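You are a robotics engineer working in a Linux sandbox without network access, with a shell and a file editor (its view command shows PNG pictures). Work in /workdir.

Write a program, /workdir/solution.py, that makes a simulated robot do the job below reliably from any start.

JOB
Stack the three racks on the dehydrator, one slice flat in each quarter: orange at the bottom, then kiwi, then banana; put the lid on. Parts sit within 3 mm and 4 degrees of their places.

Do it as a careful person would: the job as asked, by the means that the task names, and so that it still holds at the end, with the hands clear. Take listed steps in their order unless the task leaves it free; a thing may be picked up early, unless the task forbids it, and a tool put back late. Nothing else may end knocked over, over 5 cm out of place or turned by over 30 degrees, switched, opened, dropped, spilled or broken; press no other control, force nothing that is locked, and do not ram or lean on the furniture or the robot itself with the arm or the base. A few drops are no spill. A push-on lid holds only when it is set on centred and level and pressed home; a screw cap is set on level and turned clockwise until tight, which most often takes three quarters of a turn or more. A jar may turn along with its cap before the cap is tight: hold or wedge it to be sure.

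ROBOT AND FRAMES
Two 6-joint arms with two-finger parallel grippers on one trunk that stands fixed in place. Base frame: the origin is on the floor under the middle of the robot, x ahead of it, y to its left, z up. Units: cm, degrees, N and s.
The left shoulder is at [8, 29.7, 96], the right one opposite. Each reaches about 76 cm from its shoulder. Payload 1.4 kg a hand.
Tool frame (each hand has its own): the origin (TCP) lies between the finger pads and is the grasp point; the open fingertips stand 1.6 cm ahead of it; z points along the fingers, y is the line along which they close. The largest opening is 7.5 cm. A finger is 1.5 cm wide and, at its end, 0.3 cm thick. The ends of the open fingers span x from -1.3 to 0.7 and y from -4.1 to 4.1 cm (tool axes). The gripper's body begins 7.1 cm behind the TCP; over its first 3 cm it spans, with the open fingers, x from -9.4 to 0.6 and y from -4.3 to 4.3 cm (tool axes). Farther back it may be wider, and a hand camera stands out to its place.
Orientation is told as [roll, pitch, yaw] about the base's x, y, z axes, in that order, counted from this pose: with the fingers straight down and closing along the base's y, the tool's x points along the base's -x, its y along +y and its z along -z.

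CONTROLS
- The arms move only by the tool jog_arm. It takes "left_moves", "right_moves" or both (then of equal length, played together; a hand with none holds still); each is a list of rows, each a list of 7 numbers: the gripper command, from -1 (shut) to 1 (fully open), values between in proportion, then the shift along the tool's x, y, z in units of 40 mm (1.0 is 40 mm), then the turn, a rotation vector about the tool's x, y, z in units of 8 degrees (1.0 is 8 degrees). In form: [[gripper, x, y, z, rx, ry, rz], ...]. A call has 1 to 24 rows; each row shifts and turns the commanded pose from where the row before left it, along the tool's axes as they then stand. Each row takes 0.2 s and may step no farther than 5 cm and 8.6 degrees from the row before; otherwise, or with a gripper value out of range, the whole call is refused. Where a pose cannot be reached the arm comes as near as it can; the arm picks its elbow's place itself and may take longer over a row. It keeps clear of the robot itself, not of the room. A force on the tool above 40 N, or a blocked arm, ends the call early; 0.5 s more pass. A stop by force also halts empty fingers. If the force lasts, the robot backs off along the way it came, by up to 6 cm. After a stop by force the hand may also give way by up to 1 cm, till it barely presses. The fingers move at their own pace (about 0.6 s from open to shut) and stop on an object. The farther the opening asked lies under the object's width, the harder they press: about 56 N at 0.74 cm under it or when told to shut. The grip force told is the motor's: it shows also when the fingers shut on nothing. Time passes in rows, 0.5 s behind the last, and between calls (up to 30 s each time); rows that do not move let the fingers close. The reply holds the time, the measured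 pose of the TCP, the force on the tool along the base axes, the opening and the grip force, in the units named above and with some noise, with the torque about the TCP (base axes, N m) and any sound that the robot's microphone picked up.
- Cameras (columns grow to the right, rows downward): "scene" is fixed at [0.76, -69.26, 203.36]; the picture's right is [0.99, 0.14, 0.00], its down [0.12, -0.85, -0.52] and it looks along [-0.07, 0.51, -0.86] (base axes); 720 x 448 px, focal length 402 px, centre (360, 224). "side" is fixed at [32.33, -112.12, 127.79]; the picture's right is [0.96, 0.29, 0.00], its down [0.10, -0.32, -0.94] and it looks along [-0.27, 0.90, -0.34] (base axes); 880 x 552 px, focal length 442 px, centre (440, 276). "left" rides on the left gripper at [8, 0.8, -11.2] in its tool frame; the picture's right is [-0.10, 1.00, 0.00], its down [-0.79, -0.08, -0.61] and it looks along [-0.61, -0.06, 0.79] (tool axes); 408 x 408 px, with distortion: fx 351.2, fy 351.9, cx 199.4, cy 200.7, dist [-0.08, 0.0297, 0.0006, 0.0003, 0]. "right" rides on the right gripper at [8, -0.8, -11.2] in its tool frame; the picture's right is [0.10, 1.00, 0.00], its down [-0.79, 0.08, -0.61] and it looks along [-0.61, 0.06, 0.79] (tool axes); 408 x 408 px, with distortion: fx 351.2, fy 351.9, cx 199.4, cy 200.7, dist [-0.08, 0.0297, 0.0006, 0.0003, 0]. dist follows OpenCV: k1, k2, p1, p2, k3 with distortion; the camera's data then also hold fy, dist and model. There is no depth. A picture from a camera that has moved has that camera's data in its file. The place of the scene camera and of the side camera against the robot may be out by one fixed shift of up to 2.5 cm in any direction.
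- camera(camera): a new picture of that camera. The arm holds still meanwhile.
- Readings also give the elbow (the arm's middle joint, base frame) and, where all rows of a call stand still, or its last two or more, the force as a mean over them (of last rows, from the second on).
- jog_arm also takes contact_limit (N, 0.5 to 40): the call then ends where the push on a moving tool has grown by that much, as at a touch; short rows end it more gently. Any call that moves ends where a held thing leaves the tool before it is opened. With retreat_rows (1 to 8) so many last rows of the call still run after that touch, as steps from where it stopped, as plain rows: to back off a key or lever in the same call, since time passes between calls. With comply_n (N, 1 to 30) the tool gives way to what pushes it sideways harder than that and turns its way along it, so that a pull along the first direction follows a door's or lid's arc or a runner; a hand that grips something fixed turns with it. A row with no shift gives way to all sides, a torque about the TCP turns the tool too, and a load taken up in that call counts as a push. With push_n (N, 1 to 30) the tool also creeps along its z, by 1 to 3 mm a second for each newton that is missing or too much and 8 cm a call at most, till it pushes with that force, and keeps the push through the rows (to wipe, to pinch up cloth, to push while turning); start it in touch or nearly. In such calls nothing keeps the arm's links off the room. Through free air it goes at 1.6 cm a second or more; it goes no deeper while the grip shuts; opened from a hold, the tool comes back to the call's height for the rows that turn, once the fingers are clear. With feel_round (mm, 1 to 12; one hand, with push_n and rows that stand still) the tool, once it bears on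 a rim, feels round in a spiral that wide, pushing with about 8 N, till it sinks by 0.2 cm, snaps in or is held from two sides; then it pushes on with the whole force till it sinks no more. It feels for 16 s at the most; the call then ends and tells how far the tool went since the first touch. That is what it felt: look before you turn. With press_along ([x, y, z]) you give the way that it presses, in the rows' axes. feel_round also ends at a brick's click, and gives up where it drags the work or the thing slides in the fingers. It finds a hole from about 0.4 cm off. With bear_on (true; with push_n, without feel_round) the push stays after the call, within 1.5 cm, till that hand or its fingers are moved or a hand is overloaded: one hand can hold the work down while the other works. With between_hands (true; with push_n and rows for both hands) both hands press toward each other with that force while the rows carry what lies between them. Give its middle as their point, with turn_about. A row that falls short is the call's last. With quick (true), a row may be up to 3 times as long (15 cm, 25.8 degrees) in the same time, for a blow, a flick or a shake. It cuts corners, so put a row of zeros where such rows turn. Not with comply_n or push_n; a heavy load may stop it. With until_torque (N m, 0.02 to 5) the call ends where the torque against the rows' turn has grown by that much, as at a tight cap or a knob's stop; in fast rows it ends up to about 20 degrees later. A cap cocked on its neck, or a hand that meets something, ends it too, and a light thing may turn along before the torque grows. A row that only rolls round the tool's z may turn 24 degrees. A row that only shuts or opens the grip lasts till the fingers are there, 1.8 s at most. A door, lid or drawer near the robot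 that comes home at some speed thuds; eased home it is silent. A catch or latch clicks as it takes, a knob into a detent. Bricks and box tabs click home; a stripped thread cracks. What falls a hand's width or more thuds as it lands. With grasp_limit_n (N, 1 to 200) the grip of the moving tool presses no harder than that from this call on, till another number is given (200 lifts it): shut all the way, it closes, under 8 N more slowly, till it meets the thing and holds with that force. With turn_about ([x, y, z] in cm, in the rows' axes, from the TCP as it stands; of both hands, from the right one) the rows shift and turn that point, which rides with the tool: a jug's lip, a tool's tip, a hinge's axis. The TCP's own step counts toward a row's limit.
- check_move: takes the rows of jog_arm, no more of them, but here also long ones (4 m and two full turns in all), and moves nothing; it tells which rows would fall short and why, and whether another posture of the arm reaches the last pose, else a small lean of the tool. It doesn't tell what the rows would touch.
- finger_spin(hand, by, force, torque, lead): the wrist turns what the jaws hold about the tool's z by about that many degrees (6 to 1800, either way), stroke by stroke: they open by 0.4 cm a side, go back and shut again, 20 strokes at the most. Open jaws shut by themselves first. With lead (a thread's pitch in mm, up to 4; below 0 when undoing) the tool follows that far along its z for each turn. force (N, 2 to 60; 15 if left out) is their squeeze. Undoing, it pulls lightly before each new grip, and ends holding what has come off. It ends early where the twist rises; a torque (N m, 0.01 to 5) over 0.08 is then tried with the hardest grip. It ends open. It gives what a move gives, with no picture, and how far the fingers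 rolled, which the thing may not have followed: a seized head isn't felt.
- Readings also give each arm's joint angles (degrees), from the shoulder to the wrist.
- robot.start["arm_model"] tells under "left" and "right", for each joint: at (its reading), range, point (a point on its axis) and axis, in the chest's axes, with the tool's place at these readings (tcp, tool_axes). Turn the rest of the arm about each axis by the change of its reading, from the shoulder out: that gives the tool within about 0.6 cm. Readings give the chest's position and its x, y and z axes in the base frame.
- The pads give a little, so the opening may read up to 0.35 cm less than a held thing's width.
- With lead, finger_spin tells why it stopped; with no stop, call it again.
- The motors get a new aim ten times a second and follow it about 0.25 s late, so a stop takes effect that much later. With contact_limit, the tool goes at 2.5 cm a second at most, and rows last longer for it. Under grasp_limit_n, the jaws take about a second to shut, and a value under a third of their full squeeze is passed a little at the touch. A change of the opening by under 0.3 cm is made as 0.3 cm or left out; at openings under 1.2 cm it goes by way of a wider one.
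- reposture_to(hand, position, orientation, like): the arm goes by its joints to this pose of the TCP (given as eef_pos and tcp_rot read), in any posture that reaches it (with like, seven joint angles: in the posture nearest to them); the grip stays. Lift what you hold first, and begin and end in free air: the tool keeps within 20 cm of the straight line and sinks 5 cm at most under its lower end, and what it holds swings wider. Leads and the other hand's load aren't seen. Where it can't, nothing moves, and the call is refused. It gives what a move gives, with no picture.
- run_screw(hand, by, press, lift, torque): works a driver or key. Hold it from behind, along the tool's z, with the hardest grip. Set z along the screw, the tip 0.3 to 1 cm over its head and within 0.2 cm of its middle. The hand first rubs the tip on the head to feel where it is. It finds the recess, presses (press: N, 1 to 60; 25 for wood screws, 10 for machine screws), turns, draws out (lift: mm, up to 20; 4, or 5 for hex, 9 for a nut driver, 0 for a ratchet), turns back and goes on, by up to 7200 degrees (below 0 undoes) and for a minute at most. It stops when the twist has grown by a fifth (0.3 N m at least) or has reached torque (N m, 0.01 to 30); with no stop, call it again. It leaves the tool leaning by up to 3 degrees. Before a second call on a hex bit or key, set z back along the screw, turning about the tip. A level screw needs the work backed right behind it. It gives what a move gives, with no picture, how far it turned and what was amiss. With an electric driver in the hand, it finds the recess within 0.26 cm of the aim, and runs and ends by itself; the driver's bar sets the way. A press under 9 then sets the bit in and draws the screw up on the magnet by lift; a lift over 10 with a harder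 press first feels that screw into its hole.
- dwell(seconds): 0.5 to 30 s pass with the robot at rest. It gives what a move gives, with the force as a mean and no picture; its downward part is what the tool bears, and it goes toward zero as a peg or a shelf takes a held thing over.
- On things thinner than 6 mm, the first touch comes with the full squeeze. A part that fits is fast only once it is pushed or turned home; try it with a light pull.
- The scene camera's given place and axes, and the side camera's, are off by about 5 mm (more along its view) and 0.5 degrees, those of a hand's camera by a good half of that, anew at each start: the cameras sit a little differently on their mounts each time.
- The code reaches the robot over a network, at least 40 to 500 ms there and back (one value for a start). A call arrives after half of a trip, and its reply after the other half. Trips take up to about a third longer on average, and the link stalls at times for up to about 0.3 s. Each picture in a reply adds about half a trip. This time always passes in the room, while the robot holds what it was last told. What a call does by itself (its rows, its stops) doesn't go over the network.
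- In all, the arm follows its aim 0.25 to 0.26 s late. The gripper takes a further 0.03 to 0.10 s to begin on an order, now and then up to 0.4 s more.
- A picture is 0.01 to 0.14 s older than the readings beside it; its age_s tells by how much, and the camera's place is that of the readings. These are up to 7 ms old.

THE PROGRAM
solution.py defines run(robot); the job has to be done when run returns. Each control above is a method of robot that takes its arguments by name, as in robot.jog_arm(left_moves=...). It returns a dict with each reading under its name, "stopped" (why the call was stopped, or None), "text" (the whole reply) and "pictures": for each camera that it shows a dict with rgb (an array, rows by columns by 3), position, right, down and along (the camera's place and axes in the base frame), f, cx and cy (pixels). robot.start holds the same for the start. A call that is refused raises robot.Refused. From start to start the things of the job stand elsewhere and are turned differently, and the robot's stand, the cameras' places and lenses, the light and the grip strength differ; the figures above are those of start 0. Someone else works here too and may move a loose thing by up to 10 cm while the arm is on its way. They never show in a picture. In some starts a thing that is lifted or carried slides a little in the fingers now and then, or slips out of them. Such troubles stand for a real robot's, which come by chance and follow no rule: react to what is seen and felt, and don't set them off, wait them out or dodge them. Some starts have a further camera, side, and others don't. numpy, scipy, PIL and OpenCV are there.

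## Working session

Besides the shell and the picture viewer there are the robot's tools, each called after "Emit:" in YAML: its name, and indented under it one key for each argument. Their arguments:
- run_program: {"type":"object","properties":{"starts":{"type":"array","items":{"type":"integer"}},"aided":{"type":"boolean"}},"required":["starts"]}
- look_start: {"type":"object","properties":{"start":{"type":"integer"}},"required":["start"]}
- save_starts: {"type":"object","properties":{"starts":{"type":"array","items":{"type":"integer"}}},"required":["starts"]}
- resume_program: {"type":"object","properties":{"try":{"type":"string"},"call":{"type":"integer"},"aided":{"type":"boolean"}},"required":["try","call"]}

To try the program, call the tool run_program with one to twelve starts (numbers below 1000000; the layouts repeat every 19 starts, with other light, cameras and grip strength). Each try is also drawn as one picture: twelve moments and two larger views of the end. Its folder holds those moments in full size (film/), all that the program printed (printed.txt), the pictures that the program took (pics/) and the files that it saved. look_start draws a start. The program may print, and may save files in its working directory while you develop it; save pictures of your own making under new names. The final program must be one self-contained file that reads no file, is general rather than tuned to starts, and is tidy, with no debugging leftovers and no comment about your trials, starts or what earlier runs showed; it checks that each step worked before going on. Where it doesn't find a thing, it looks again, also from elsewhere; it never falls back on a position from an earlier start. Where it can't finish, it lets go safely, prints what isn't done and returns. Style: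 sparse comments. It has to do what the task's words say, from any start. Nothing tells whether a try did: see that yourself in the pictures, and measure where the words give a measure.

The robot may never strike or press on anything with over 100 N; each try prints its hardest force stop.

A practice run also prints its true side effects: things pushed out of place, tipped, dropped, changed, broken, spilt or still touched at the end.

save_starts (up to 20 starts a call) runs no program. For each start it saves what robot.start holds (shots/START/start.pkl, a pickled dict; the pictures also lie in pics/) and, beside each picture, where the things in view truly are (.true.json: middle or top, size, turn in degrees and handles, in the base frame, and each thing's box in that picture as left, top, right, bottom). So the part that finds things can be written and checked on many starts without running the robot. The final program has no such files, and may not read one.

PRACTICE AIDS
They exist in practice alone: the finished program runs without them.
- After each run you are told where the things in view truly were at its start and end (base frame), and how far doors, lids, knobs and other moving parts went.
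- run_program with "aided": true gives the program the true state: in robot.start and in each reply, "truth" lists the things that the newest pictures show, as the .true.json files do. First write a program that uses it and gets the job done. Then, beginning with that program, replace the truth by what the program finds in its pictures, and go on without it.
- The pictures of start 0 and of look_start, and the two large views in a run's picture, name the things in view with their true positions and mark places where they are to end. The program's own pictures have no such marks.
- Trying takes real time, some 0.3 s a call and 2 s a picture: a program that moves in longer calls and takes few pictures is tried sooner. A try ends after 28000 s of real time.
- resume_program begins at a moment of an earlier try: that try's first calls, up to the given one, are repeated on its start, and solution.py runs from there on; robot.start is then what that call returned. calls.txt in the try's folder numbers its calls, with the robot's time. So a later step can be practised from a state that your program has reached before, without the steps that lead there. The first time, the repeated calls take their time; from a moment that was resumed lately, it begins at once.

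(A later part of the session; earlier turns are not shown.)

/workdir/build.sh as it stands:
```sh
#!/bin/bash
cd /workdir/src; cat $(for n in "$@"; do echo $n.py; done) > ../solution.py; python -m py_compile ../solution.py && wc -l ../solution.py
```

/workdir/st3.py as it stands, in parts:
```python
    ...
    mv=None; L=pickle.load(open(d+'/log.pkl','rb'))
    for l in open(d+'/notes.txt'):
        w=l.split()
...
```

```bash
cd /workdir && grep -H -E "lost|left the tool" runs/02[2-7]_start*/notes.txt | sed 's#runs/##; s#/notes.txt##; s#: the held thing.*##' | cut -c1-110; cat ed.py mk.sh lint.py
```

```text
022_start13:[135 207 p25] STOP stopped in row 2 (left hand)
022_start13:[177 250 p25] STOP stopped in row 2 (left hand)
022_start13:[315 402 p28] STOP stopped in row 2 (left hand)
022_start13:[321 408 p28] STOP stopped in row 2 (left hand)
022_start13:[377 470 p30] STOP stopped in row 2 (left hand)
022_start13:[385 479 p30] STOP stopped in row 2 (left hand)
022_start13:[391 486 p30] STOP stopped in row 2 (left hand)
022_start13:[397 491 p30] STOP stopped in row 2 (left hand)
022_start16:[61 137 p24] STOP stopped in row 2 (left hand)
022_start16:[148 235 p25] STOP stopped in row 2 (left hand)
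022_start16:[355 482 p31] STOP stopped in row 2 (left hand)
022_start16:[375 506 p31] STOP stopped in row 2 (left hand)
022_start2:[61 129 p24] STOP stopped in row 2 (left hand)
022_start2:[242 313 p26] STOP stopped in row 2 (left hand)
022_start2:[281 355 p27] STOP stopped in row 2 (left hand)
022_start2:[287 361 p27] STOP stopped in row 2 (left hand)
022_start2:[344 421 p29] STOP stopped in row 2 (left hand)
022_start9:[143 249 p25] STOP stopped in row 2 (left hand)
022_start9:[161 272 p25] STOP stopped in row 2 (left hand)
022_start9:[179 294 p25] STOP stopped in row 2 (left hand)
022_start9:[205 329 p26] STOP stopped in row 2 (left hand)
022_start9:[223 351 p26] STOP stopped in row 2 (left hand)
022_start9:[304 459 p28] STOP stopped in row 2 (left hand)
022_start9:[342 514 p29] STOP stopped in row 2 (left hand)
022_start9:[356 532 p29] STOP stopped in row 2 (left hand)
022_start9:[368 547 p29] STOP stopped in row 2 (left hand)
023_start13:[93 184 p32] STOP stopped in row 2 (left hand)
023_start15:[279 559 p68] STOP stopped in row 2 (left hand)
023_start16:[230 424 p56] STOP stopped in row 1 (left hand)
023_start4:[67 150 p26] STOP stopped in row 7 (left hand)
023_start4:[70 152 p26] lost rack [56.81 39.19 88.05]
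023_start4:[252 476 p62] STOP stopped in row 24 (left hand)
023_start4:[255 479 p62] lost kiwi [47.19 19.31 93.94]
024_start0:[301 554 p72] STOP stopped in row 2 (left hand)
024_start10:[238 451 p57] STOP stopped in row 2 (left hand)
024_start10:[244 457 p57] lost orange [50.82  2.57 85.97]
024_start10:[399 714 p83] STOP stopped in row 13 (left hand)
024_start10:[402 719 p83] lost kiwi [52.84 -7.06 94.4 ]
024_start10:[483 891 p94] STOP stopped in row 2 (right hand)
024_start10:[546 1002 p103] STOP stopped in row 2 (left hand)
024_start10:[552 1008 p103] lost kiwi [55.61 -8.22 77.79]
024_start10:[601 1123 p121] STOP stopped in row 16 (left hand)
024_start10:[604 1126 p121] lost kiwi [49.6  11.37 94.11]
024_start10:[616 1149 p123] STOP stopped in row 2 (left hand)
024_start10:[646 1204 p127] STOP stopped in row 2 (left hand)
024_start10:[668 1239 p130] STOP stopped in row 4 (left hand)
024_start10:[671 1242 p130] lost kiwi [58.11  0.81 94.1 ]
024_start10:[682 1262 p132] STOP stopped in row 2 (left hand)
024_start10:[709 1302 p136] STOP stopped in row 2 (left hand)
024_start12:[253 396 p54] STOP stopped in row 1 (right hand)
024_start12:[259 400 p54] lost orange [61.12 -2.71 84.88]
024_start12:[302 462 p59] STOP stopped in row 2 (left hand)
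024_start12:[409 631 p73] STOP stopped in row 7 (left hand)
024_start12:[412 633 p73] lost orange [56.31  2.33 90.43]
024_start14:[415 693 p81] STOP stopped in row 4 (left hand)
024_start14:[446 736 p84] STOP stopped in row 2 (left hand)
024_start14:[506 829 p94] STOP stopped in row 10 (left hand)
024_start14:[509 831 p94] lost rack [60.71 32.75 93.35]
024_start4:[67 147 p26] STOP stopped in row 5 (left hand)
024_start4:[76 156 p27] lost rack [56.93 41.8  79.51]
024_start4:[317 576 p75] lost rack [62.81 35.16 77.15]
024_start4:[334 602 p78] lost rack [62.63 35.21 77.01]
024_start4:[349 627 p81] lost rack [62.6  35.47 77.01]
024_start4:[369 662 p86] lost rack [67.79 31.25 77.18]
024_start4:[387 691 p89] lost rack [67.85 31.12 77.3 ]
024_start4:[403 718 p92] lost rack [67.45 31.11 76.7 ]
024_start4:[419 744 p95] lost rack [67.22 30.84 76.76]
024_start4:[435 771 p98] lost rack [66.98 30.92 76.69]
024_start6:[377 621 p80] STOP stopped in row 2 (right hand)
024_start6:[383 626 p80] lost kiwi [ 51.11 -21.94  77.57]
024_start7:[355 570 p76] STOP stopped in row 1 (left hand)
024_start7:[376 594 p79] STOP stopped in row 2 (left hand)
024_start7:[433 672 p88] STOP stopped in row 2 (left hand)
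025_start1:[110 207 p24] STOP stopped in row 2 (left hand)
025_start1:[346 520 p26] STOP stopped in row 2 (left hand)
025_start1:[375 570 p27] STOP stopped in row 1 (right hand)
025_start1:[387 586 p27] STOP stopped in row 1 (right hand)
025_start1:[541 799 p28] STOP stopped in row 1 (left hand)
025_start1:[547 807 p28] STOP stopped in row 4 (left hand)
025_start1:[552 814 p28] STOP stopped in row 2 (left hand)
025_start1:[585 858 p29] STOP stopped in row 1 (left hand)
025_start1:[609 890 p29] STOP stopped in row 1 (left hand)
025_start1:[615 898 p29] STOP stopped in row 1 (left hand)
025_start1:[718 1033 p30] STOP stopped in row 1 (left hand)
025_start1:[808 1171 p31] STOP stopped in row 1 (right hand)
025_start1:[814 1179 p31] STOP stopped in row 1 (right hand)
025_start1:[820 1186 p31] STOP stopped in row 1 (right hand)
025_start1:[826 1194 p31] STOP stopped in row 1 (right hand)
025_start1:[972 1393 p32] STOP stopped in row 1 (left hand)
025_start1:[1027 1464 p33] STOP stopped in row 1 (left hand)
025_start1:[1229 1741 p35] STOP stopped in row 1 (right hand)
025_start1:[1241 1756 p35] STOP stopped in row 1 (right hand)
025_start1:[1253 1771 p35] STOP stopped in row 1 (right hand)
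025_start1:[1259 1779 p35] STOP stopped in row 1 (right hand)
025_start11:[165 272 p25] STOP stopped in row 1 (left hand)
025_start11:[183 293 p25] STOP stopped in row 1 (left hand)
025_start11:[189 300 p25] STOP stopped in row 1 (left hand)
025_start11:[201 314 p25] STOP stopped in row 1 (left hand)
025_start11:[207 321 p25] STOP stopped in row 1 (left hand)
025_start11:[213 327 p25] STOP stopped in row 1 (left hand)
025_start11:[338 482 p26] STOP stopped in row 3 (left hand)
025_start11:[509 692 p28] STOP stopped in row 2 (left hand)
025_start11:[530 717 p28] STOP stopped in row 1 (left hand)
025_start11:[541 730 p28] STOP stopped in row 3 (left hand)
025_start11:[547 737 p28] STOP stopped in row 1 (left hand)
025_start11:[584 785 p29] STOP stopped in row 1 (left hand)
025_start11:[590 791 p29] STOP stopped in row 1 (left hand)
025_start11:[596 798 p29] STOP stopped in row 1 (left hand)
025_start11:[602 805 p29] STOP stopped in row 1 (left hand)
025_start11:[608 812 p29] STOP stopped in row 1 (left hand)
025_start11:[614 819 p29] STOP stopped in row 1 (left hand)
025_start11:[620 825 p29] STOP stopped in row 1 (left hand)
025_start11:[626 833 p29] STOP stopped in row 1 (left hand)
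025_start11:[632 840 p29] STOP stopped in row 1 (left hand)
025_start11:[638 846 p29] STOP stopped in row 1 (left hand)
025_start11:[644 853 p29] STOP stopped in row 1 (left hand)
025_start11:[651 861 p29] STOP stopped in row 1 (left hand)
025_start11:[730 956 p30] STOP stopped in row 1 (left hand)
025_start11:[797 1040 p31] STOP stopped in row 1 (left hand)
025_start11:[803 1047 p31] STOP stopped in row 1 (left hand)
025_start11:[809 1054 p31] STOP stopped in row 1 (left hand)
025_start11:[815 1061 p31] STOP stopped in row 1 (left hand)
025_start11:[821 1068 p31] STOP stopped in row 1 (left hand)
025_start11:[827 1075 p31] STOP stopped in row 1 (left hand)
025_start11:[833 1082 p31] STOP stopped in row 1 (left hand)
025_start11:[851 1102 p31] STOP stopped in row 1 (left hand)
025_start11:[857 1109 p31] STOP stopped in row 1 (left hand)
025_start11:[863 1116 p31] STOP stopped in row 1 (left hand)
025_start11:[869 1123 p31] STOP stopped in row 1 (left hand)
025_start11:[887 1145 p31] STOP stopped in row 1 (left hand)
025_start11:[913 1176 p32] STOP stopped in row 1 (left hand)
025_start11:[919 1183 p32] STOP stopped in row 1 (left hand)
025_start11:[925 1190 p32] STOP stopped in row 1 (left hand)
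025_start11:[931 1196 p32] STOP stopped in row 1 (left hand)
025_start11:[937 1203 p32] STOP stopped in row 1 (left hand)
025_start11:[949 1216 p32] STOP stopped in row 1 (left hand)
025_start11:[973 1244 p32] STOP stopped in row 1 (left hand)
025_start11:[979 1252 p32] STOP stopped in row 1 (left hand)
025_start11:[985 1259 p32] STOP stopped in row 1 (left hand)
025_start11:[991 1266 p32] STOP stopped in row 1 (left hand)
025_start11:[1125 1434 p34] STOP stopped in row 1 (left hand)
025_start11:[1131 1441 p34] STOP stopped in row 1 (left hand)
025_start11:[1137 1448 p34] STOP stopped in row 1 (left hand)
025_start11:[1143 1455 p34] STOP stopped in row 1 (left hand)
025_start11:[1149 1462 p34] STOP stopped in row 1 (left hand)
025_start11:[1155 1469 p34] STOP stopped in row 1 (left hand)
025_start11:[1161 1475 p34] STOP stopped in row 1 (left hand)
025_start11:[1167 1483 p34] STOP stopped in row 1 (left hand)
025_start11:[1173 1490 p34] STOP stopped in row 1 (left hand)
025_start11:[1179 1497 p34] STOP stopped in row 1 (left hand)
025_start11:[1185 1504 p34] STOP stopped in row 1 (left hand)
025_start11:[1191 1511 p34] STOP stopped in row 1 (left hand)
025_start11:[1197 1518 p34] STOP stopped in row 1 (left hand)
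025_start11:[1203 1525 p34] STOP stopped in row 1 (left hand)
025_start13:[66 138 p24] STOP stopped in row 3 (left hand)
025_start13:[102 182 p24] STOP stopped in row 1 (left hand)
025_start13:[165 259 p25] STOP stopped in row 1 (left hand)
025_start13:[171 266 p25] STOP stopped in row 1 (left hand)
025_start13:[189 286 p25] STOP stopped in row 1 (left hand)
025_start13:[207 306 p25] STOP stopped in row 1 (left hand)
025_start13:[303 419 p26] STOP stopped in row 2 (left hand)
025_start13:[309 426 p26] STOP stopped in row 1 (left hand)
025_start13:[372 501 p27] STOP stopped in row 1 (left hand)
025_start13:[378 507 p27] STOP stopped in row 1 (left hand)
025_start13:[384 515 p27] STOP stopped in row 1 (left hand)
025_start13:[390 522 p27] STOP stopped in row 1 (left hand)
025_start13:[396 529 p27] STOP stopped in row 1 (left hand)
025_start13:[402 535 p27] STOP stopped in row 1 (left hand)
025_start13:[408 542 p27] STOP stopped in row 1 (left hand)
025_start13:[587 764 p29] STOP stopped in row 1 (left hand)
025_start13:[593 771 p29] STOP stopped in row 1 (left hand)
025_start13:[599 778 p29] STOP stopped in row 1 (left hand)
025_start13:[605 784 p29] STOP stopped in row 1 (left hand)
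025_start13:[611 791 p29] STOP stopped in row 1 (left hand)
025_start13:[617 797 p29] STOP stopped in row 1 (left hand)
025_start13:[623 804 p29] STOP stopped in row 1 (left hand)
025_start13:[635 818 p29] STOP stopped in row 1 (left hand)
025_start13:[642 826 p29] STOP stopped in row 1 (left hand)
025_start13:[648 832 p29] STOP stopped in row 1 (left hand)
025_start13:[666 852 p29] STOP stopped in row 1 (left hand)
025_start13:[783 995 p30] STOP stopped in row 2 (left hand)
025_start13:[802 1018 p31] STOP stopped in row 1 (left hand)
025_start13:[808 1025 p31] STOP stopped in row 1 (left hand)
025_start13:[814 1032 p31] STOP stopped in row 1 (left hand)
025_start13:[820 1039 p31] STOP stopped in row 1 (left hand)
025_start13:[826 1046 p31] STOP stopped in row 1 (left hand)
025_start13:[832 1053 p31] STOP stopped in row 1 (left hand)
025_start13:[838 1060 p31] STOP stopped in row 1 (left hand)
025_start13:[844 1066 p31] STOP stopped in row 1 (left hand)
025_start13:[862 1088 p31] STOP stopped in row 1 (left hand)
025_start13:[868 1094 p31] STOP stopped in row 1 (left hand)
025_start13:[874 1102 p31] STOP stopped in row 1 (left hand)
025_start13:[917 1156 p32] STOP stopped in row 2 (left hand)
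025_start13:[922 1162 p32] STOP stopped in row 2 (left hand)
025_start13:[1016 1277 p33] STOP stopped in row 1 (left hand)
025_start13:[1022 1284 p33] STOP stopped in row 1 (left hand)
025_start13:[1028 1291 p33] STOP stopped in row 1 (left hand)
025_start13:[1034 1298 p33] STOP stopped in row 1 (left hand)
025_start13:[1040 1305 p33] STOP stopped in row 1 (left hand)
025_start13:[1046 1312 p33] STOP stopped in row 1 (left hand)
025_start13:[1052 1319 p33] STOP stopped in row 1 (left hand)
025_start13:[1058 1326 p33] STOP stopped in row 1 (left hand)
025_start13:[1064 1332 p33] STOP stopped in row 1 (left hand)
025_start13:[1070 1339 p33] STOP stopped in row 1 (left hand)
025_start13:[1076 1345 p33] STOP stopped in row 1 (left hand)
025_start13:[1082 1352 p33] STOP stopped in row 1 (left hand)
025_start13:[1088 1359 p33] STOP stopped in row 1 (left hand)
025_start13:[1094 1365 p33] STOP stopped in row 1 (left hand)
025_start13:[1100 1372 p33] STOP stopped in row 1 (left hand)
025_start13:[1106 1378 p33] STOP stopped in row 1 (left hand)
025_start13:[1112 1384 p33] STOP stopped in row 1 (left hand)
025_start13:[1118 1391 p33] STOP stopped in row 1 (left hand)
025_start13:[1230 1528 p35] STOP stopped in row 1 (left hand)
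025_start13:[1236 1535 p35] STOP stopped in row 1 (left hand)
025_start13:[1242 1542 p35] STOP stopped in row 1 (left hand)
025_start13:[1248 1549 p35] STOP stopped in row 1 (left hand)
025_start13:[1254 1556 p35] STOP stopped in row 1 (left hand)
025_start13:[1260 1563 p35] STOP stopped in row 1 (left hand)
025_start13:[1266 1569 p35] STOP stopped in row 1 (left hand)
025_start13:[1272 1576 p35] STOP stopped in row 1 (left hand)
025_start13:[1284 1590 p35] STOP stopped in row 1 (left hand)
025_start13:[1290 1596 p35] STOP stopped in row 1 (left hand)
025_start15:[301 495 p26] STOP stopped in row 1 (left hand)
025_start15:[371 605 p27] STOP stopped in row 1 (right hand)
025_start15:[377 614 p27] STOP stopped in row 1 (right hand)
025_start15:[383 622 p27] STOP stopped in row 1 (right hand)
025_start15:[389 630 p27] STOP stopped in row 1 (right hand)
025_start15:[395 639 p27] STOP stopped in row 1 (right hand)
025_start15:[587 920 p29] STOP stopped in row 1 (left hand)
025_start15:[721 1110 p30] STOP stopped in row 2 (left hand)
025_start15:[746 1146 p30] STOP stopped in row 2 (left hand)
025_start15:[751 1153 p30] STOP stopped in row 2 (left hand)
025_start15:[772 1183 p30] STOP stopped in row 1 (left hand)
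025_start15:[777 1189 p30] STOP stopped in row 2 (left hand)
025_start15:[819 1260 p31] STOP stopped in row 1 (right hand)
025_start15:[825 1267 p31] STOP stopped in row 1 (right hand)
025_start15:[837 1284 p31] STOP stopped in row 1 (right hand)
025_start15:[1139 1719 p34] STOP stopped in row 2 (left hand)
025_start15:[1215 1829 p34] STOP stopped in row 3 (left hand)
025_start15:[1231 1860 p35] STOP stopped in row 1 (right hand)
025_start15:[1237 1868 p35] STOP stopped in row 1 (right hand)
025_start15:[1243 1876 p35] STOP stopped in row 1 (right hand)
025_start15:[1249 1884 p35] STOP stopped in row 1 (right hand)
025_start15:[1255 1892 p35] STOP stopped in row 1 (right hand)
025_start15:[1261 1900 p35] STOP stopped in row 1 (right hand)
025_start15:[1267 1908 p35] STOP stopped in row 1 (right hand)
025_start15:[1273 1916 p35] STOP stopped in row 1 (right hand)
025_start15:[1279 1924 p35] STOP stopped in row 1 (right hand)
025_start16:[90 182 p25] STOP stopped in row 2 (left hand)
< truncated lines 250-348 >
...5_start2:[300 409 p26] STOP stopped in row 2 (left hand)
025_start2:[375 497 p27] STOP stopped in row 1 (left hand)
025_start2:[381 504 p27] STOP stopped in row 1 (left hand)
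025_start2:[387 510 p27] STOP stopped in row 1 (left hand)
025_start2:[393 517 p27] STOP stopped in row 1 (left hand)
025_start2:[399 523 p27] STOP stopped in row 1 (left hand)
025_start2:[405 530 p27] STOP stopped in row 1 (left hand)
025_start2:[411 537 p27] STOP stopped in row 1 (left hand)
025_start2:[589 745 p29] STOP stopped in row 1 (left hand)
025_start2:[595 752 p29] STOP stopped in row 1 (left hand)
025_start2:[601 758 p29] STOP stopped in row 1 (left hand)
025_start2:[607 765 p29] STOP stopped in row 1 (left hand)
025_start2:[801 990 p31] STOP stopped in row 1 (left hand)
025_start2:[807 997 p31] STOP stopped in row 1 (left hand)
025_start2:[813 1003 p31] STOP stopped in row 1 (left hand)
025_start2:[819 1009 p31] STOP stopped in row 1 (left hand)
025_start2:[825 1016 p31] STOP stopped in row 1 (left hand)
025_start2:[831 1023 p31] STOP stopped in row 1 (left hand)
025_start2:[987 1204 p32] STOP stopped in row 3 (left hand)
025_start2:[1015 1236 p33] STOP stopped in row 1 (left hand)
025_start2:[1021 1244 p33] STOP stopped in row 1 (left hand)
025_start2:[1227 1479 p35] STOP stopped in row 1 (left hand)
025_start2:[1233 1486 p35] STOP stopped in row 1 (left hand)
025_start2:[1239 1493 p35] STOP stopped in row 1 (left hand)
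025_start2:[1245 1500 p35] STOP stopped in row 1 (left hand)
025_start2:[1251 1506 p35] STOP stopped in row 1 (left hand)
025_start2:[1257 1513 p35] STOP stopped in row 1 (left hand)
025_start2:[1263 1519 p35] STOP stopped in row 1 (left hand)
025_start4:[77 166 p26] STOP stopped in row 4 (left hand)
025_start4:[82 171 p26] STOP stopped in row 2 (left hand)
025_start4:[122 224 p26] STOP stopped in row 2 (left hand)
025_start4:[152 263 p26] STOP stopped in row 2 (left hand)
025_start4:[320 487 p28] STOP stopped in row 4 (right hand)
025_start4:[378 563 p29] STOP stopped in row 1 (right hand)
025_start4:[384 570 p29] STOP stopped in row 1 (right hand)
025_start4:[396 584 p29] STOP stopped in row 1 (right hand)
025_start4:[402 592 p29] STOP stopped in row 1 (right hand)
025_start4:[408 599 p29] STOP stopped in row 1 (right hand)
025_start4:[414 606 p29] STOP stopped in row 1 (right hand)
025_start4:[420 613 p29] STOP stopped in row 1 (right hand)
025_start4:[432 627 p29] STOP stopped in row 1 (right hand)
025_start4:[590 837 p31] STOP stopped in row 1 (left hand)
025_start4:[596 844 p31] STOP stopped in row 1 (left hand)
025_start4:[602 851 p31] STOP stopped in row 1 (left hand)
025_start4:[608 858 p31] STOP stopped in row 1 (left hand)
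025_start4:[614 866 p31] STOP stopped in row 1 (left hand)
025_start4:[620 873 p31] STOP stopped in row 1 (left hand)
025_start4:[632 888 p31] STOP stopped in row 1 (left hand)
025_start4:[638 895 p31] STOP stopped in row 1 (left hand)
025_start4:[650 910 p31] STOP stopped in row 1 (left hand)
025_start4:[656 917 p31] STOP stopped in row 1 (left hand)
025_start4:[807 1120 p33] STOP stopped in row 1 (right hand)
025_start4:[813 1128 p33] STOP stopped in row 1 (right hand)
025_start4:[819 1135 p33] STOP stopped in row 1 (right hand)
025_start4:[825 1143 p33] STOP stopped in row 1 (right hand)
025_start4:[831 1150 p33] STOP stopped in row 1 (right hand)
025_start4:[837 1157 p33] STOP stopped in row 1 (right hand)
025_start4:[843 1164 p33] STOP stopped in row 1 (right hand)
025_start4:[849 1172 p33] STOP stopped in row 1 (right hand)
025_start4:[855 1179 p33] STOP stopped in row 1 (right hand)
025_start4:[861 1186 p33] STOP stopped in row 1 (right hand)
025_start4:[867 1193 p33] STOP stopped in row 1 (right hand)
025_start4:[873 1200 p33] STOP stopped in row 1 (right hand)
025_start4:[885 1215 p33] STOP stopped in row 1 (right hand)
025_start4:[891 1222 p33] STOP stopped in row 1 (right hand)
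025_start4:[897 1230 p33] STOP stopped in row 1 (right hand)
025_start4:[903 1237 p33] STOP stopped in row 1 (right hand)
025_start4:[909 1244 p33] STOP stopped in row 1 (right hand)
025_start4:[987 1353 p34] STOP stopped in row 2 (left hand)
025_start4:[1019 1395 p35] STOP stopped in row 1 (left hand)
025_start4:[1025 1402 p35] STOP stopped in row 1 (left hand)
025_start4:[1031 1410 p35] STOP stopped in row 1 (left hand)
025_start4:[1037 1417 p35] STOP stopped in row 1 (left hand)
025_start4:[1043 1424 p35] STOP stopped in row 1 (left hand)
025_start4:[1049 1431 p35] STOP stopped in row 1 (left hand)
025_start4:[1055 1438 p35] STOP stopped in row 1 (left hand)
025_start4:[1062 1446 p35] STOP stopped in row 1 (left hand)
025_start4:[1068 1453 p35] STOP stopped in row 1 (left hand)
025_start4:[1074 1461 p35] STOP stopped in row 1 (left hand)
025_start4:[1080 1469 p35] STOP stopped in row 1 (left hand)
025_start4:[1086 1476 p35] STOP stopped in row 1 (left hand)
025_start4:[1092 1483 p35] STOP stopped in row 1 (left hand)
025_start4:[1098 1490 p35] STOP stopped in row 1 (left hand)
025_start5:[70 143 p24] STOP stopped in row 4 (left hand)
025_start5:[302 426 p26] STOP stopped in row 2 (left hand)
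025_start5:[371 516 p27] STOP stopped in row 1 (right hand)
025_start5:[557 753 p28] STOP stopped in row 1 (left hand)
025_start5:[583 786 p29] STOP stopped in row 1 (left hand)
025_start5:[601 807 p29] STOP stopped in row 1 (left hand)
025_start5:[607 814 p29] STOP stopped in row 1 (left hand)
025_start5:[613 821 p29] STOP stopped in row 1 (left hand)
025_start5:[619 828 p29] STOP stopped in row 1 (left hand)
025_start5:[631 842 p29] STOP stopped in row 1 (left hand)
025_start5:[711 939 p30] STOP stopped in row 2 (left hand)
025_start5:[793 1040 p31] STOP stopped in row 1 (left hand)
025_start5:[799 1048 p31] STOP stopped in row 1 (left hand)
025_start5:[805 1055 p31] STOP stopped in row 1 (left hand)
025_start5:[1007 1305 p33] STOP stopped in row 1 (left hand)
025_start5:[1013 1312 p33] STOP stopped in row 1 (left hand)
025_start5:[1019 1319 p33] STOP stopped in row 1 (left hand)
025_start5:[1025 1326 p33] STOP stopped in row 1 (left hand)
025_start5:[1031 1333 p33] STOP stopped in row 1 (left hand)
025_start5:[1037 1340 p33] STOP stopped in row 1 (left hand)
025_start5:[1049 1353 p33] STOP stopped in row 1 (left hand)
025_start5:[1055 1360 p33] STOP stopped in row 1 (left hand)
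025_start5:[1061 1367 p33] STOP stopped in row 1 (left hand)
025_start5:[1067 1374 p33] STOP stopped in row 1 (left hand)
025_start5:[1073 1381 p33] STOP stopped in row 1 (left hand)
025_start5:[1079 1388 p33] STOP stopped in row 1 (left hand)
025_start5:[1141 1466 p34] STOP stopped in row 2 (left hand)
025_start5:[1219 1563 p35] STOP stopped in row 1 (left hand)
025_start5:[1225 1570 p35] STOP stopped in row 1 (left hand)
025_start5:[1231 1577 p35] STOP stopped in row 1 (left hand)
025_start5:[1243 1591 p35] STOP stopped in row 1 (left hand)
025_start5:[1249 1598 p35] STOP stopped in row 1 (left hand)
025_start8:[163 286 p25] STOP stopped in row 1 (left hand)
025_start8:[169 294 p25] STOP stopped in row 1 (left hand)
025_start8:[271 432 p26] STOP stopped in row 2 (left hand)
025_start8:[272 433 p26] STOP stopped in row 1 (left hand)
025_start8:[277 440 p26] STOP stopped in row 1 (left hand)
025_start8:[343 532 p26] STOP stopped in row 1 (left hand)
025_start8:[377 578 p27] STOP stopped in row 1 (left hand)
025_start8:[383 586 p27] STOP stopped in row 1 (left hand)
025_start8:[581 861 p29] STOP stopped in row 1 (left hand)
025_start8:[593 877 p29] STOP stopped in row 1 (left hand)
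025_start8:[599 885 p29] STOP stopped in row 1 (left hand)
025_start8:[605 892 p29] STOP stopped in row 1 (left hand)
025_start8:[617 909 p29] STOP stopped in row 1 (left hand)
025_start8:[623 917 p29] STOP stopped in row 1 (left hand)
025_start8:[647 947 p29] STOP stopped in row 1 (left hand)
025_start8:[794 1150 p31] STOP stopped in row 1 (left hand)
025_start8:[800 1157 p31] STOP stopped in row 1 (left hand)
025_start8:[806 1165 p31] STOP stopped in row 1 (left hand)
025_start8:[812 1173 p31] STOP stopped in row 1 (left hand)
025_start8:[984 1410 p32] STOP stopped in row 1 (left hand)
025_start8:[1006 1441 p33] STOP stopped in row 1 (left hand)
025_start8:[1012 1449 p33] STOP stopped in row 1 (left hand)
025_start8:[1216 1734 p35] STOP stopped in row 1 (left hand)
025_start8:[1222 1742 p35] STOP stopped in row 1 (left hand)
025_start8:[1228 1749 p35] STOP stopped in row 1 (left hand)
025_start8:[1234 1757 p35] STOP stopped in row 1 (left hand)
025_start8:[1252 1782 p35] STOP stopped in row 1 (left hand)
025_start8:[1258 1790 p35] STOP stopped in row 1 (left hand)
025_start8:[1264 1797 p35] STOP stopped in row 1 (left hand)
025_start8:[1276 1812 p35] STOP stopped in row 1 (left hand)
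025_start8:[1288 1827 p35] STOP stopped in row 1 (left hand)
025_start8:[1300 1844 p35] STOP stopped in row 1 (left hand)
025_start9:[357 570 p26] STOP stopped in row 1 (left hand)
025_start9:[370 588 p27] STOP stopped in row 1 (left hand)
025_start9:[371 589 p27] STOP stopped in row 1 (left hand)
025_start9:[376 595 p27] STOP stopped in row 1 (left hand)
025_start9:[382 603 p27] STOP stopped in row 1 (left hand)
025_start9:[388 612 p27] STOP stopped in row 1 (left hand)
025_start9:[394 621 p27] STOP stopped in row 1 (left hand)
025_start9:[400 629 p27] STOP stopped in row 1 (left hand)
025_start9:[412 646 p27] STOP stopped in row 1 (left hand)
025_start9:[418 655 p27] STOP stopped in row 1 (left hand)
025_start9:[485 750 p28] STOP stopped in row 1 (left hand)
025_start9:[648 1057 p33] STOP stopped in row 2 (left hand)
025_start9:[654 1066 p33] STOP stopped in row 1 (left hand)
025_start9:[664 1080 p33] STOP stopped in row 2 (left hand)
025_start9:[669 1088 p33] STOP stopped in row 2 (left hand)
025_start9:[675 1096 p33] STOP stopped in row 2 (left hand)
025_start9:[687 1113 p34] STOP stopped in row 1 (left hand)
025_start9:[693 1122 p34] STOP stopped in row 1 (left hand)
025_start9:[699 1130 p34] STOP stopped in row 1 (left hand)
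025_start9:[705 1138 p34] STOP stopped in row 1 (left hand)
025_start9:[711 1146 p34] STOP stopped in row 1 (left hand)
025_start9:[717 1154 p34] STOP stopped in row 1 (left hand)
025_start9:[723 1162 p34] STOP stopped in row 1 (left hand)
025_start9:[729 1169 p34] STOP stopped in row 1 (left hand)
025_start9:[735 1177 p34] STOP stopped in row 1 (left hand)
025_start9:[741 1185 p34] STOP stopped in row 1 (left hand)
025_start9:[900 1410 p36] STOP stopped in row 1 (left hand)
025_start9:[906 1418 p36] STOP stopped in row 1 (left hand)
025_start9:[912 1426 p36] STOP stopped in row 1 (left hand)
025_start9:[918 1433 p36] STOP stopped in row 1 (left hand)
025_start9:[924 1441 p36] STOP stopped in row 1 (left hand)
025_start9:[930 1450 p36] STOP stopped in row 1 (left hand)
025_start9:[936 1458 p36] STOP stopped in row 1 (left hand)
025_start9:[942 1466 p36] STOP stopped in row 1 (left hand)
025_start9:[948 1474 p36] STOP stopped in row 1 (left hand)
025_start9:[954 1482 p36] STOP stopped in row 1 (left hand)
025_start9:[960 1490 p36] STOP stopped in row 1 (left hand)
025_start9:[966 1498 p36] STOP stopped in row 1 (left hand)
025_start9:[972 1506 p36] STOP stopped in row 1 (left hand)
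025_start9:[978 1514 p36] STOP stopped in row 1 (left hand)
025_start9:[984 1522 p36] STOP stopped in row 1 (left hand)
025_start9:[990 1530 p36] STOP stopped in row 1 (left hand)
025_start9:[996 1538 p36] STOP stopped in row 1 (left hand)
025_start9:[1002 1546 p36] STOP stopped in row 1 (left hand)
025_start9:[1113 1706 p38] STOP stopped in row 1 (left hand)
025_start9:[1119 1714 p38] STOP stopped in row 1 (left hand)
026_start13:[433 578 p27] STOP stopped in row 1 (left hand)
026_start13:[498 654 p27] STOP stopped in row 1 (left hand)
026_start13:[1145 1435 p35] STOP stopped in row 1 (left hand)
026_start13:[1165 1458 p35] STOP stopped in row 1 (left hand)
026_start13:[1175 1469 p35] STOP stopped in row 1 (left hand)
026_start13:[1185 1480 p35] STOP stopped in row 1 (left hand)
026_start15:[1127 1712 p34] STOP stopped in row 4 (left hand)
026_start16:[756 1054 p32] STOP stopped in row 1 (right hand)
026_start16:[761 1060 p32] STOP stopped in row 1 (right hand)
026_start16:[786 1090 p32] STOP stopped in row 1 (right hand)
026_start2:[438 572 p27] STOP stopped in row 1 (left hand)
026_start2:[1179 1449 p35] STOP stopped in row 1 (left hand)
026_start2:[1239 1516 p35] STOP stopped in row 1 (left hand)
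026_start8:[185 313 p25] STOP stopped in row 1 (left hand)
026_start8:[275 431 p25] STOP stopped in row 1 (left hand)
026_start8:[412 624 p27] STOP stopped in row 1 (left hand)
026_start8:[432 649 p27] STOP stopped in row 1 (left hand)
026_start8:[452 676 p27] STOP stopped in row 1 (left hand)
026_start8:[462 689 p27] STOP stopped in row 1 (left hand)
026_start8:[914 1317 p33] STOP stopped in row 1 (left hand)
027_start11:[287 523 p72] STOP stopped in row 13 (left hand)
027_start11:[290 526 p72] lost rack [50.06 50.75 93.84]
027_start12:[63 121 p25] STOP stopped in row 6 (left hand)
027_start12:[65 123 p25] lost rack [55.67 24.77 86.26]
027_start17:[293 580 p68] STOP stopped in row 1 (left hand)
027_start18:[349 666 p77] STOP stopped in row 1 (right hand)
027_start2:[244 431 p62] STOP stopped in row 1 (left hand)
027_start4:[223 434 p59] STOP stopped in row 1 (left hand)
027_start4:[243 471 p63] STOP stopped in row 1 (left hand)
027_start6:[149 293 p40] STOP stopped in row 1 (right hand)
def sub(f,a,b,n=1):
    f=f if '/' in f else 'src/'+f+('' if f.endswith('.py') else '.py')
    s=open(f).read(); assert s.count(a)>=1,(f,a); open(f,'w').write(s.replace(a,b) if n==0 else s.replace(a,b,n))
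def cut(f,a,b,new):
    f='src/'+f+'.py'; s=open(f).read(); i=s.index(a); j=s.index(b,i) if b else len(s); open(f,'w').write(s[:i]+new+s[j:])
#!/bin/bash
cd /workdir; ./build.sh kin see models parts find arm room table plan job dbg "$@"
import ast,builtins,re,sys
src=open(sys.argv[1] if len(sys.argv)>1 else 'solution.py').read(); t=ast.parse(src)
defined=set(dir(builtins)); attrs=set()
for n in ast.walk(t):
    if isinstance(n,(ast.FunctionDef,ast.ClassDef)): defined.add(n.name); attrs.add(n.name)
    elif isinstance(n,ast.Name) and isinstance(n.ctx,ast.Store): defined.add(n.id); attrs.add(n.id)
    elif isinstance(n,ast.arg): defined.add(n.arg)
    elif isinstance(n,ast.alias): defined.add((n.asname or n.name).split('.')[0])
    elif isinstance(n,ast.ExceptHandler): defined.add(n.name)
    elif isinstance(n,ast.Attribute) and isinstance(n.ctx,ast.Store): attrs.add(n.attr)
print('undefined',{n.id for n in ast.walk(t) if isinstance(n,ast.Name) and n.id not in defined})
print('attrs',{(n.value.id,n.attr) for n in ast.walk(t) if isinstance(n,ast.Attribute) and isinstance(n.value,ast.Name) and n.value.id in('self','arm','part','place','target','kind','fruit','planner','room','view','fit','move','cls','job') and n.attr not in attrs})
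print('unused',[n.name for n in ast.walk(t) if isinstance(n,(ast.FunctionDef,ast.ClassDef)) and len(re.findall(r'\b%s\b'%n.name,src))<2])
```

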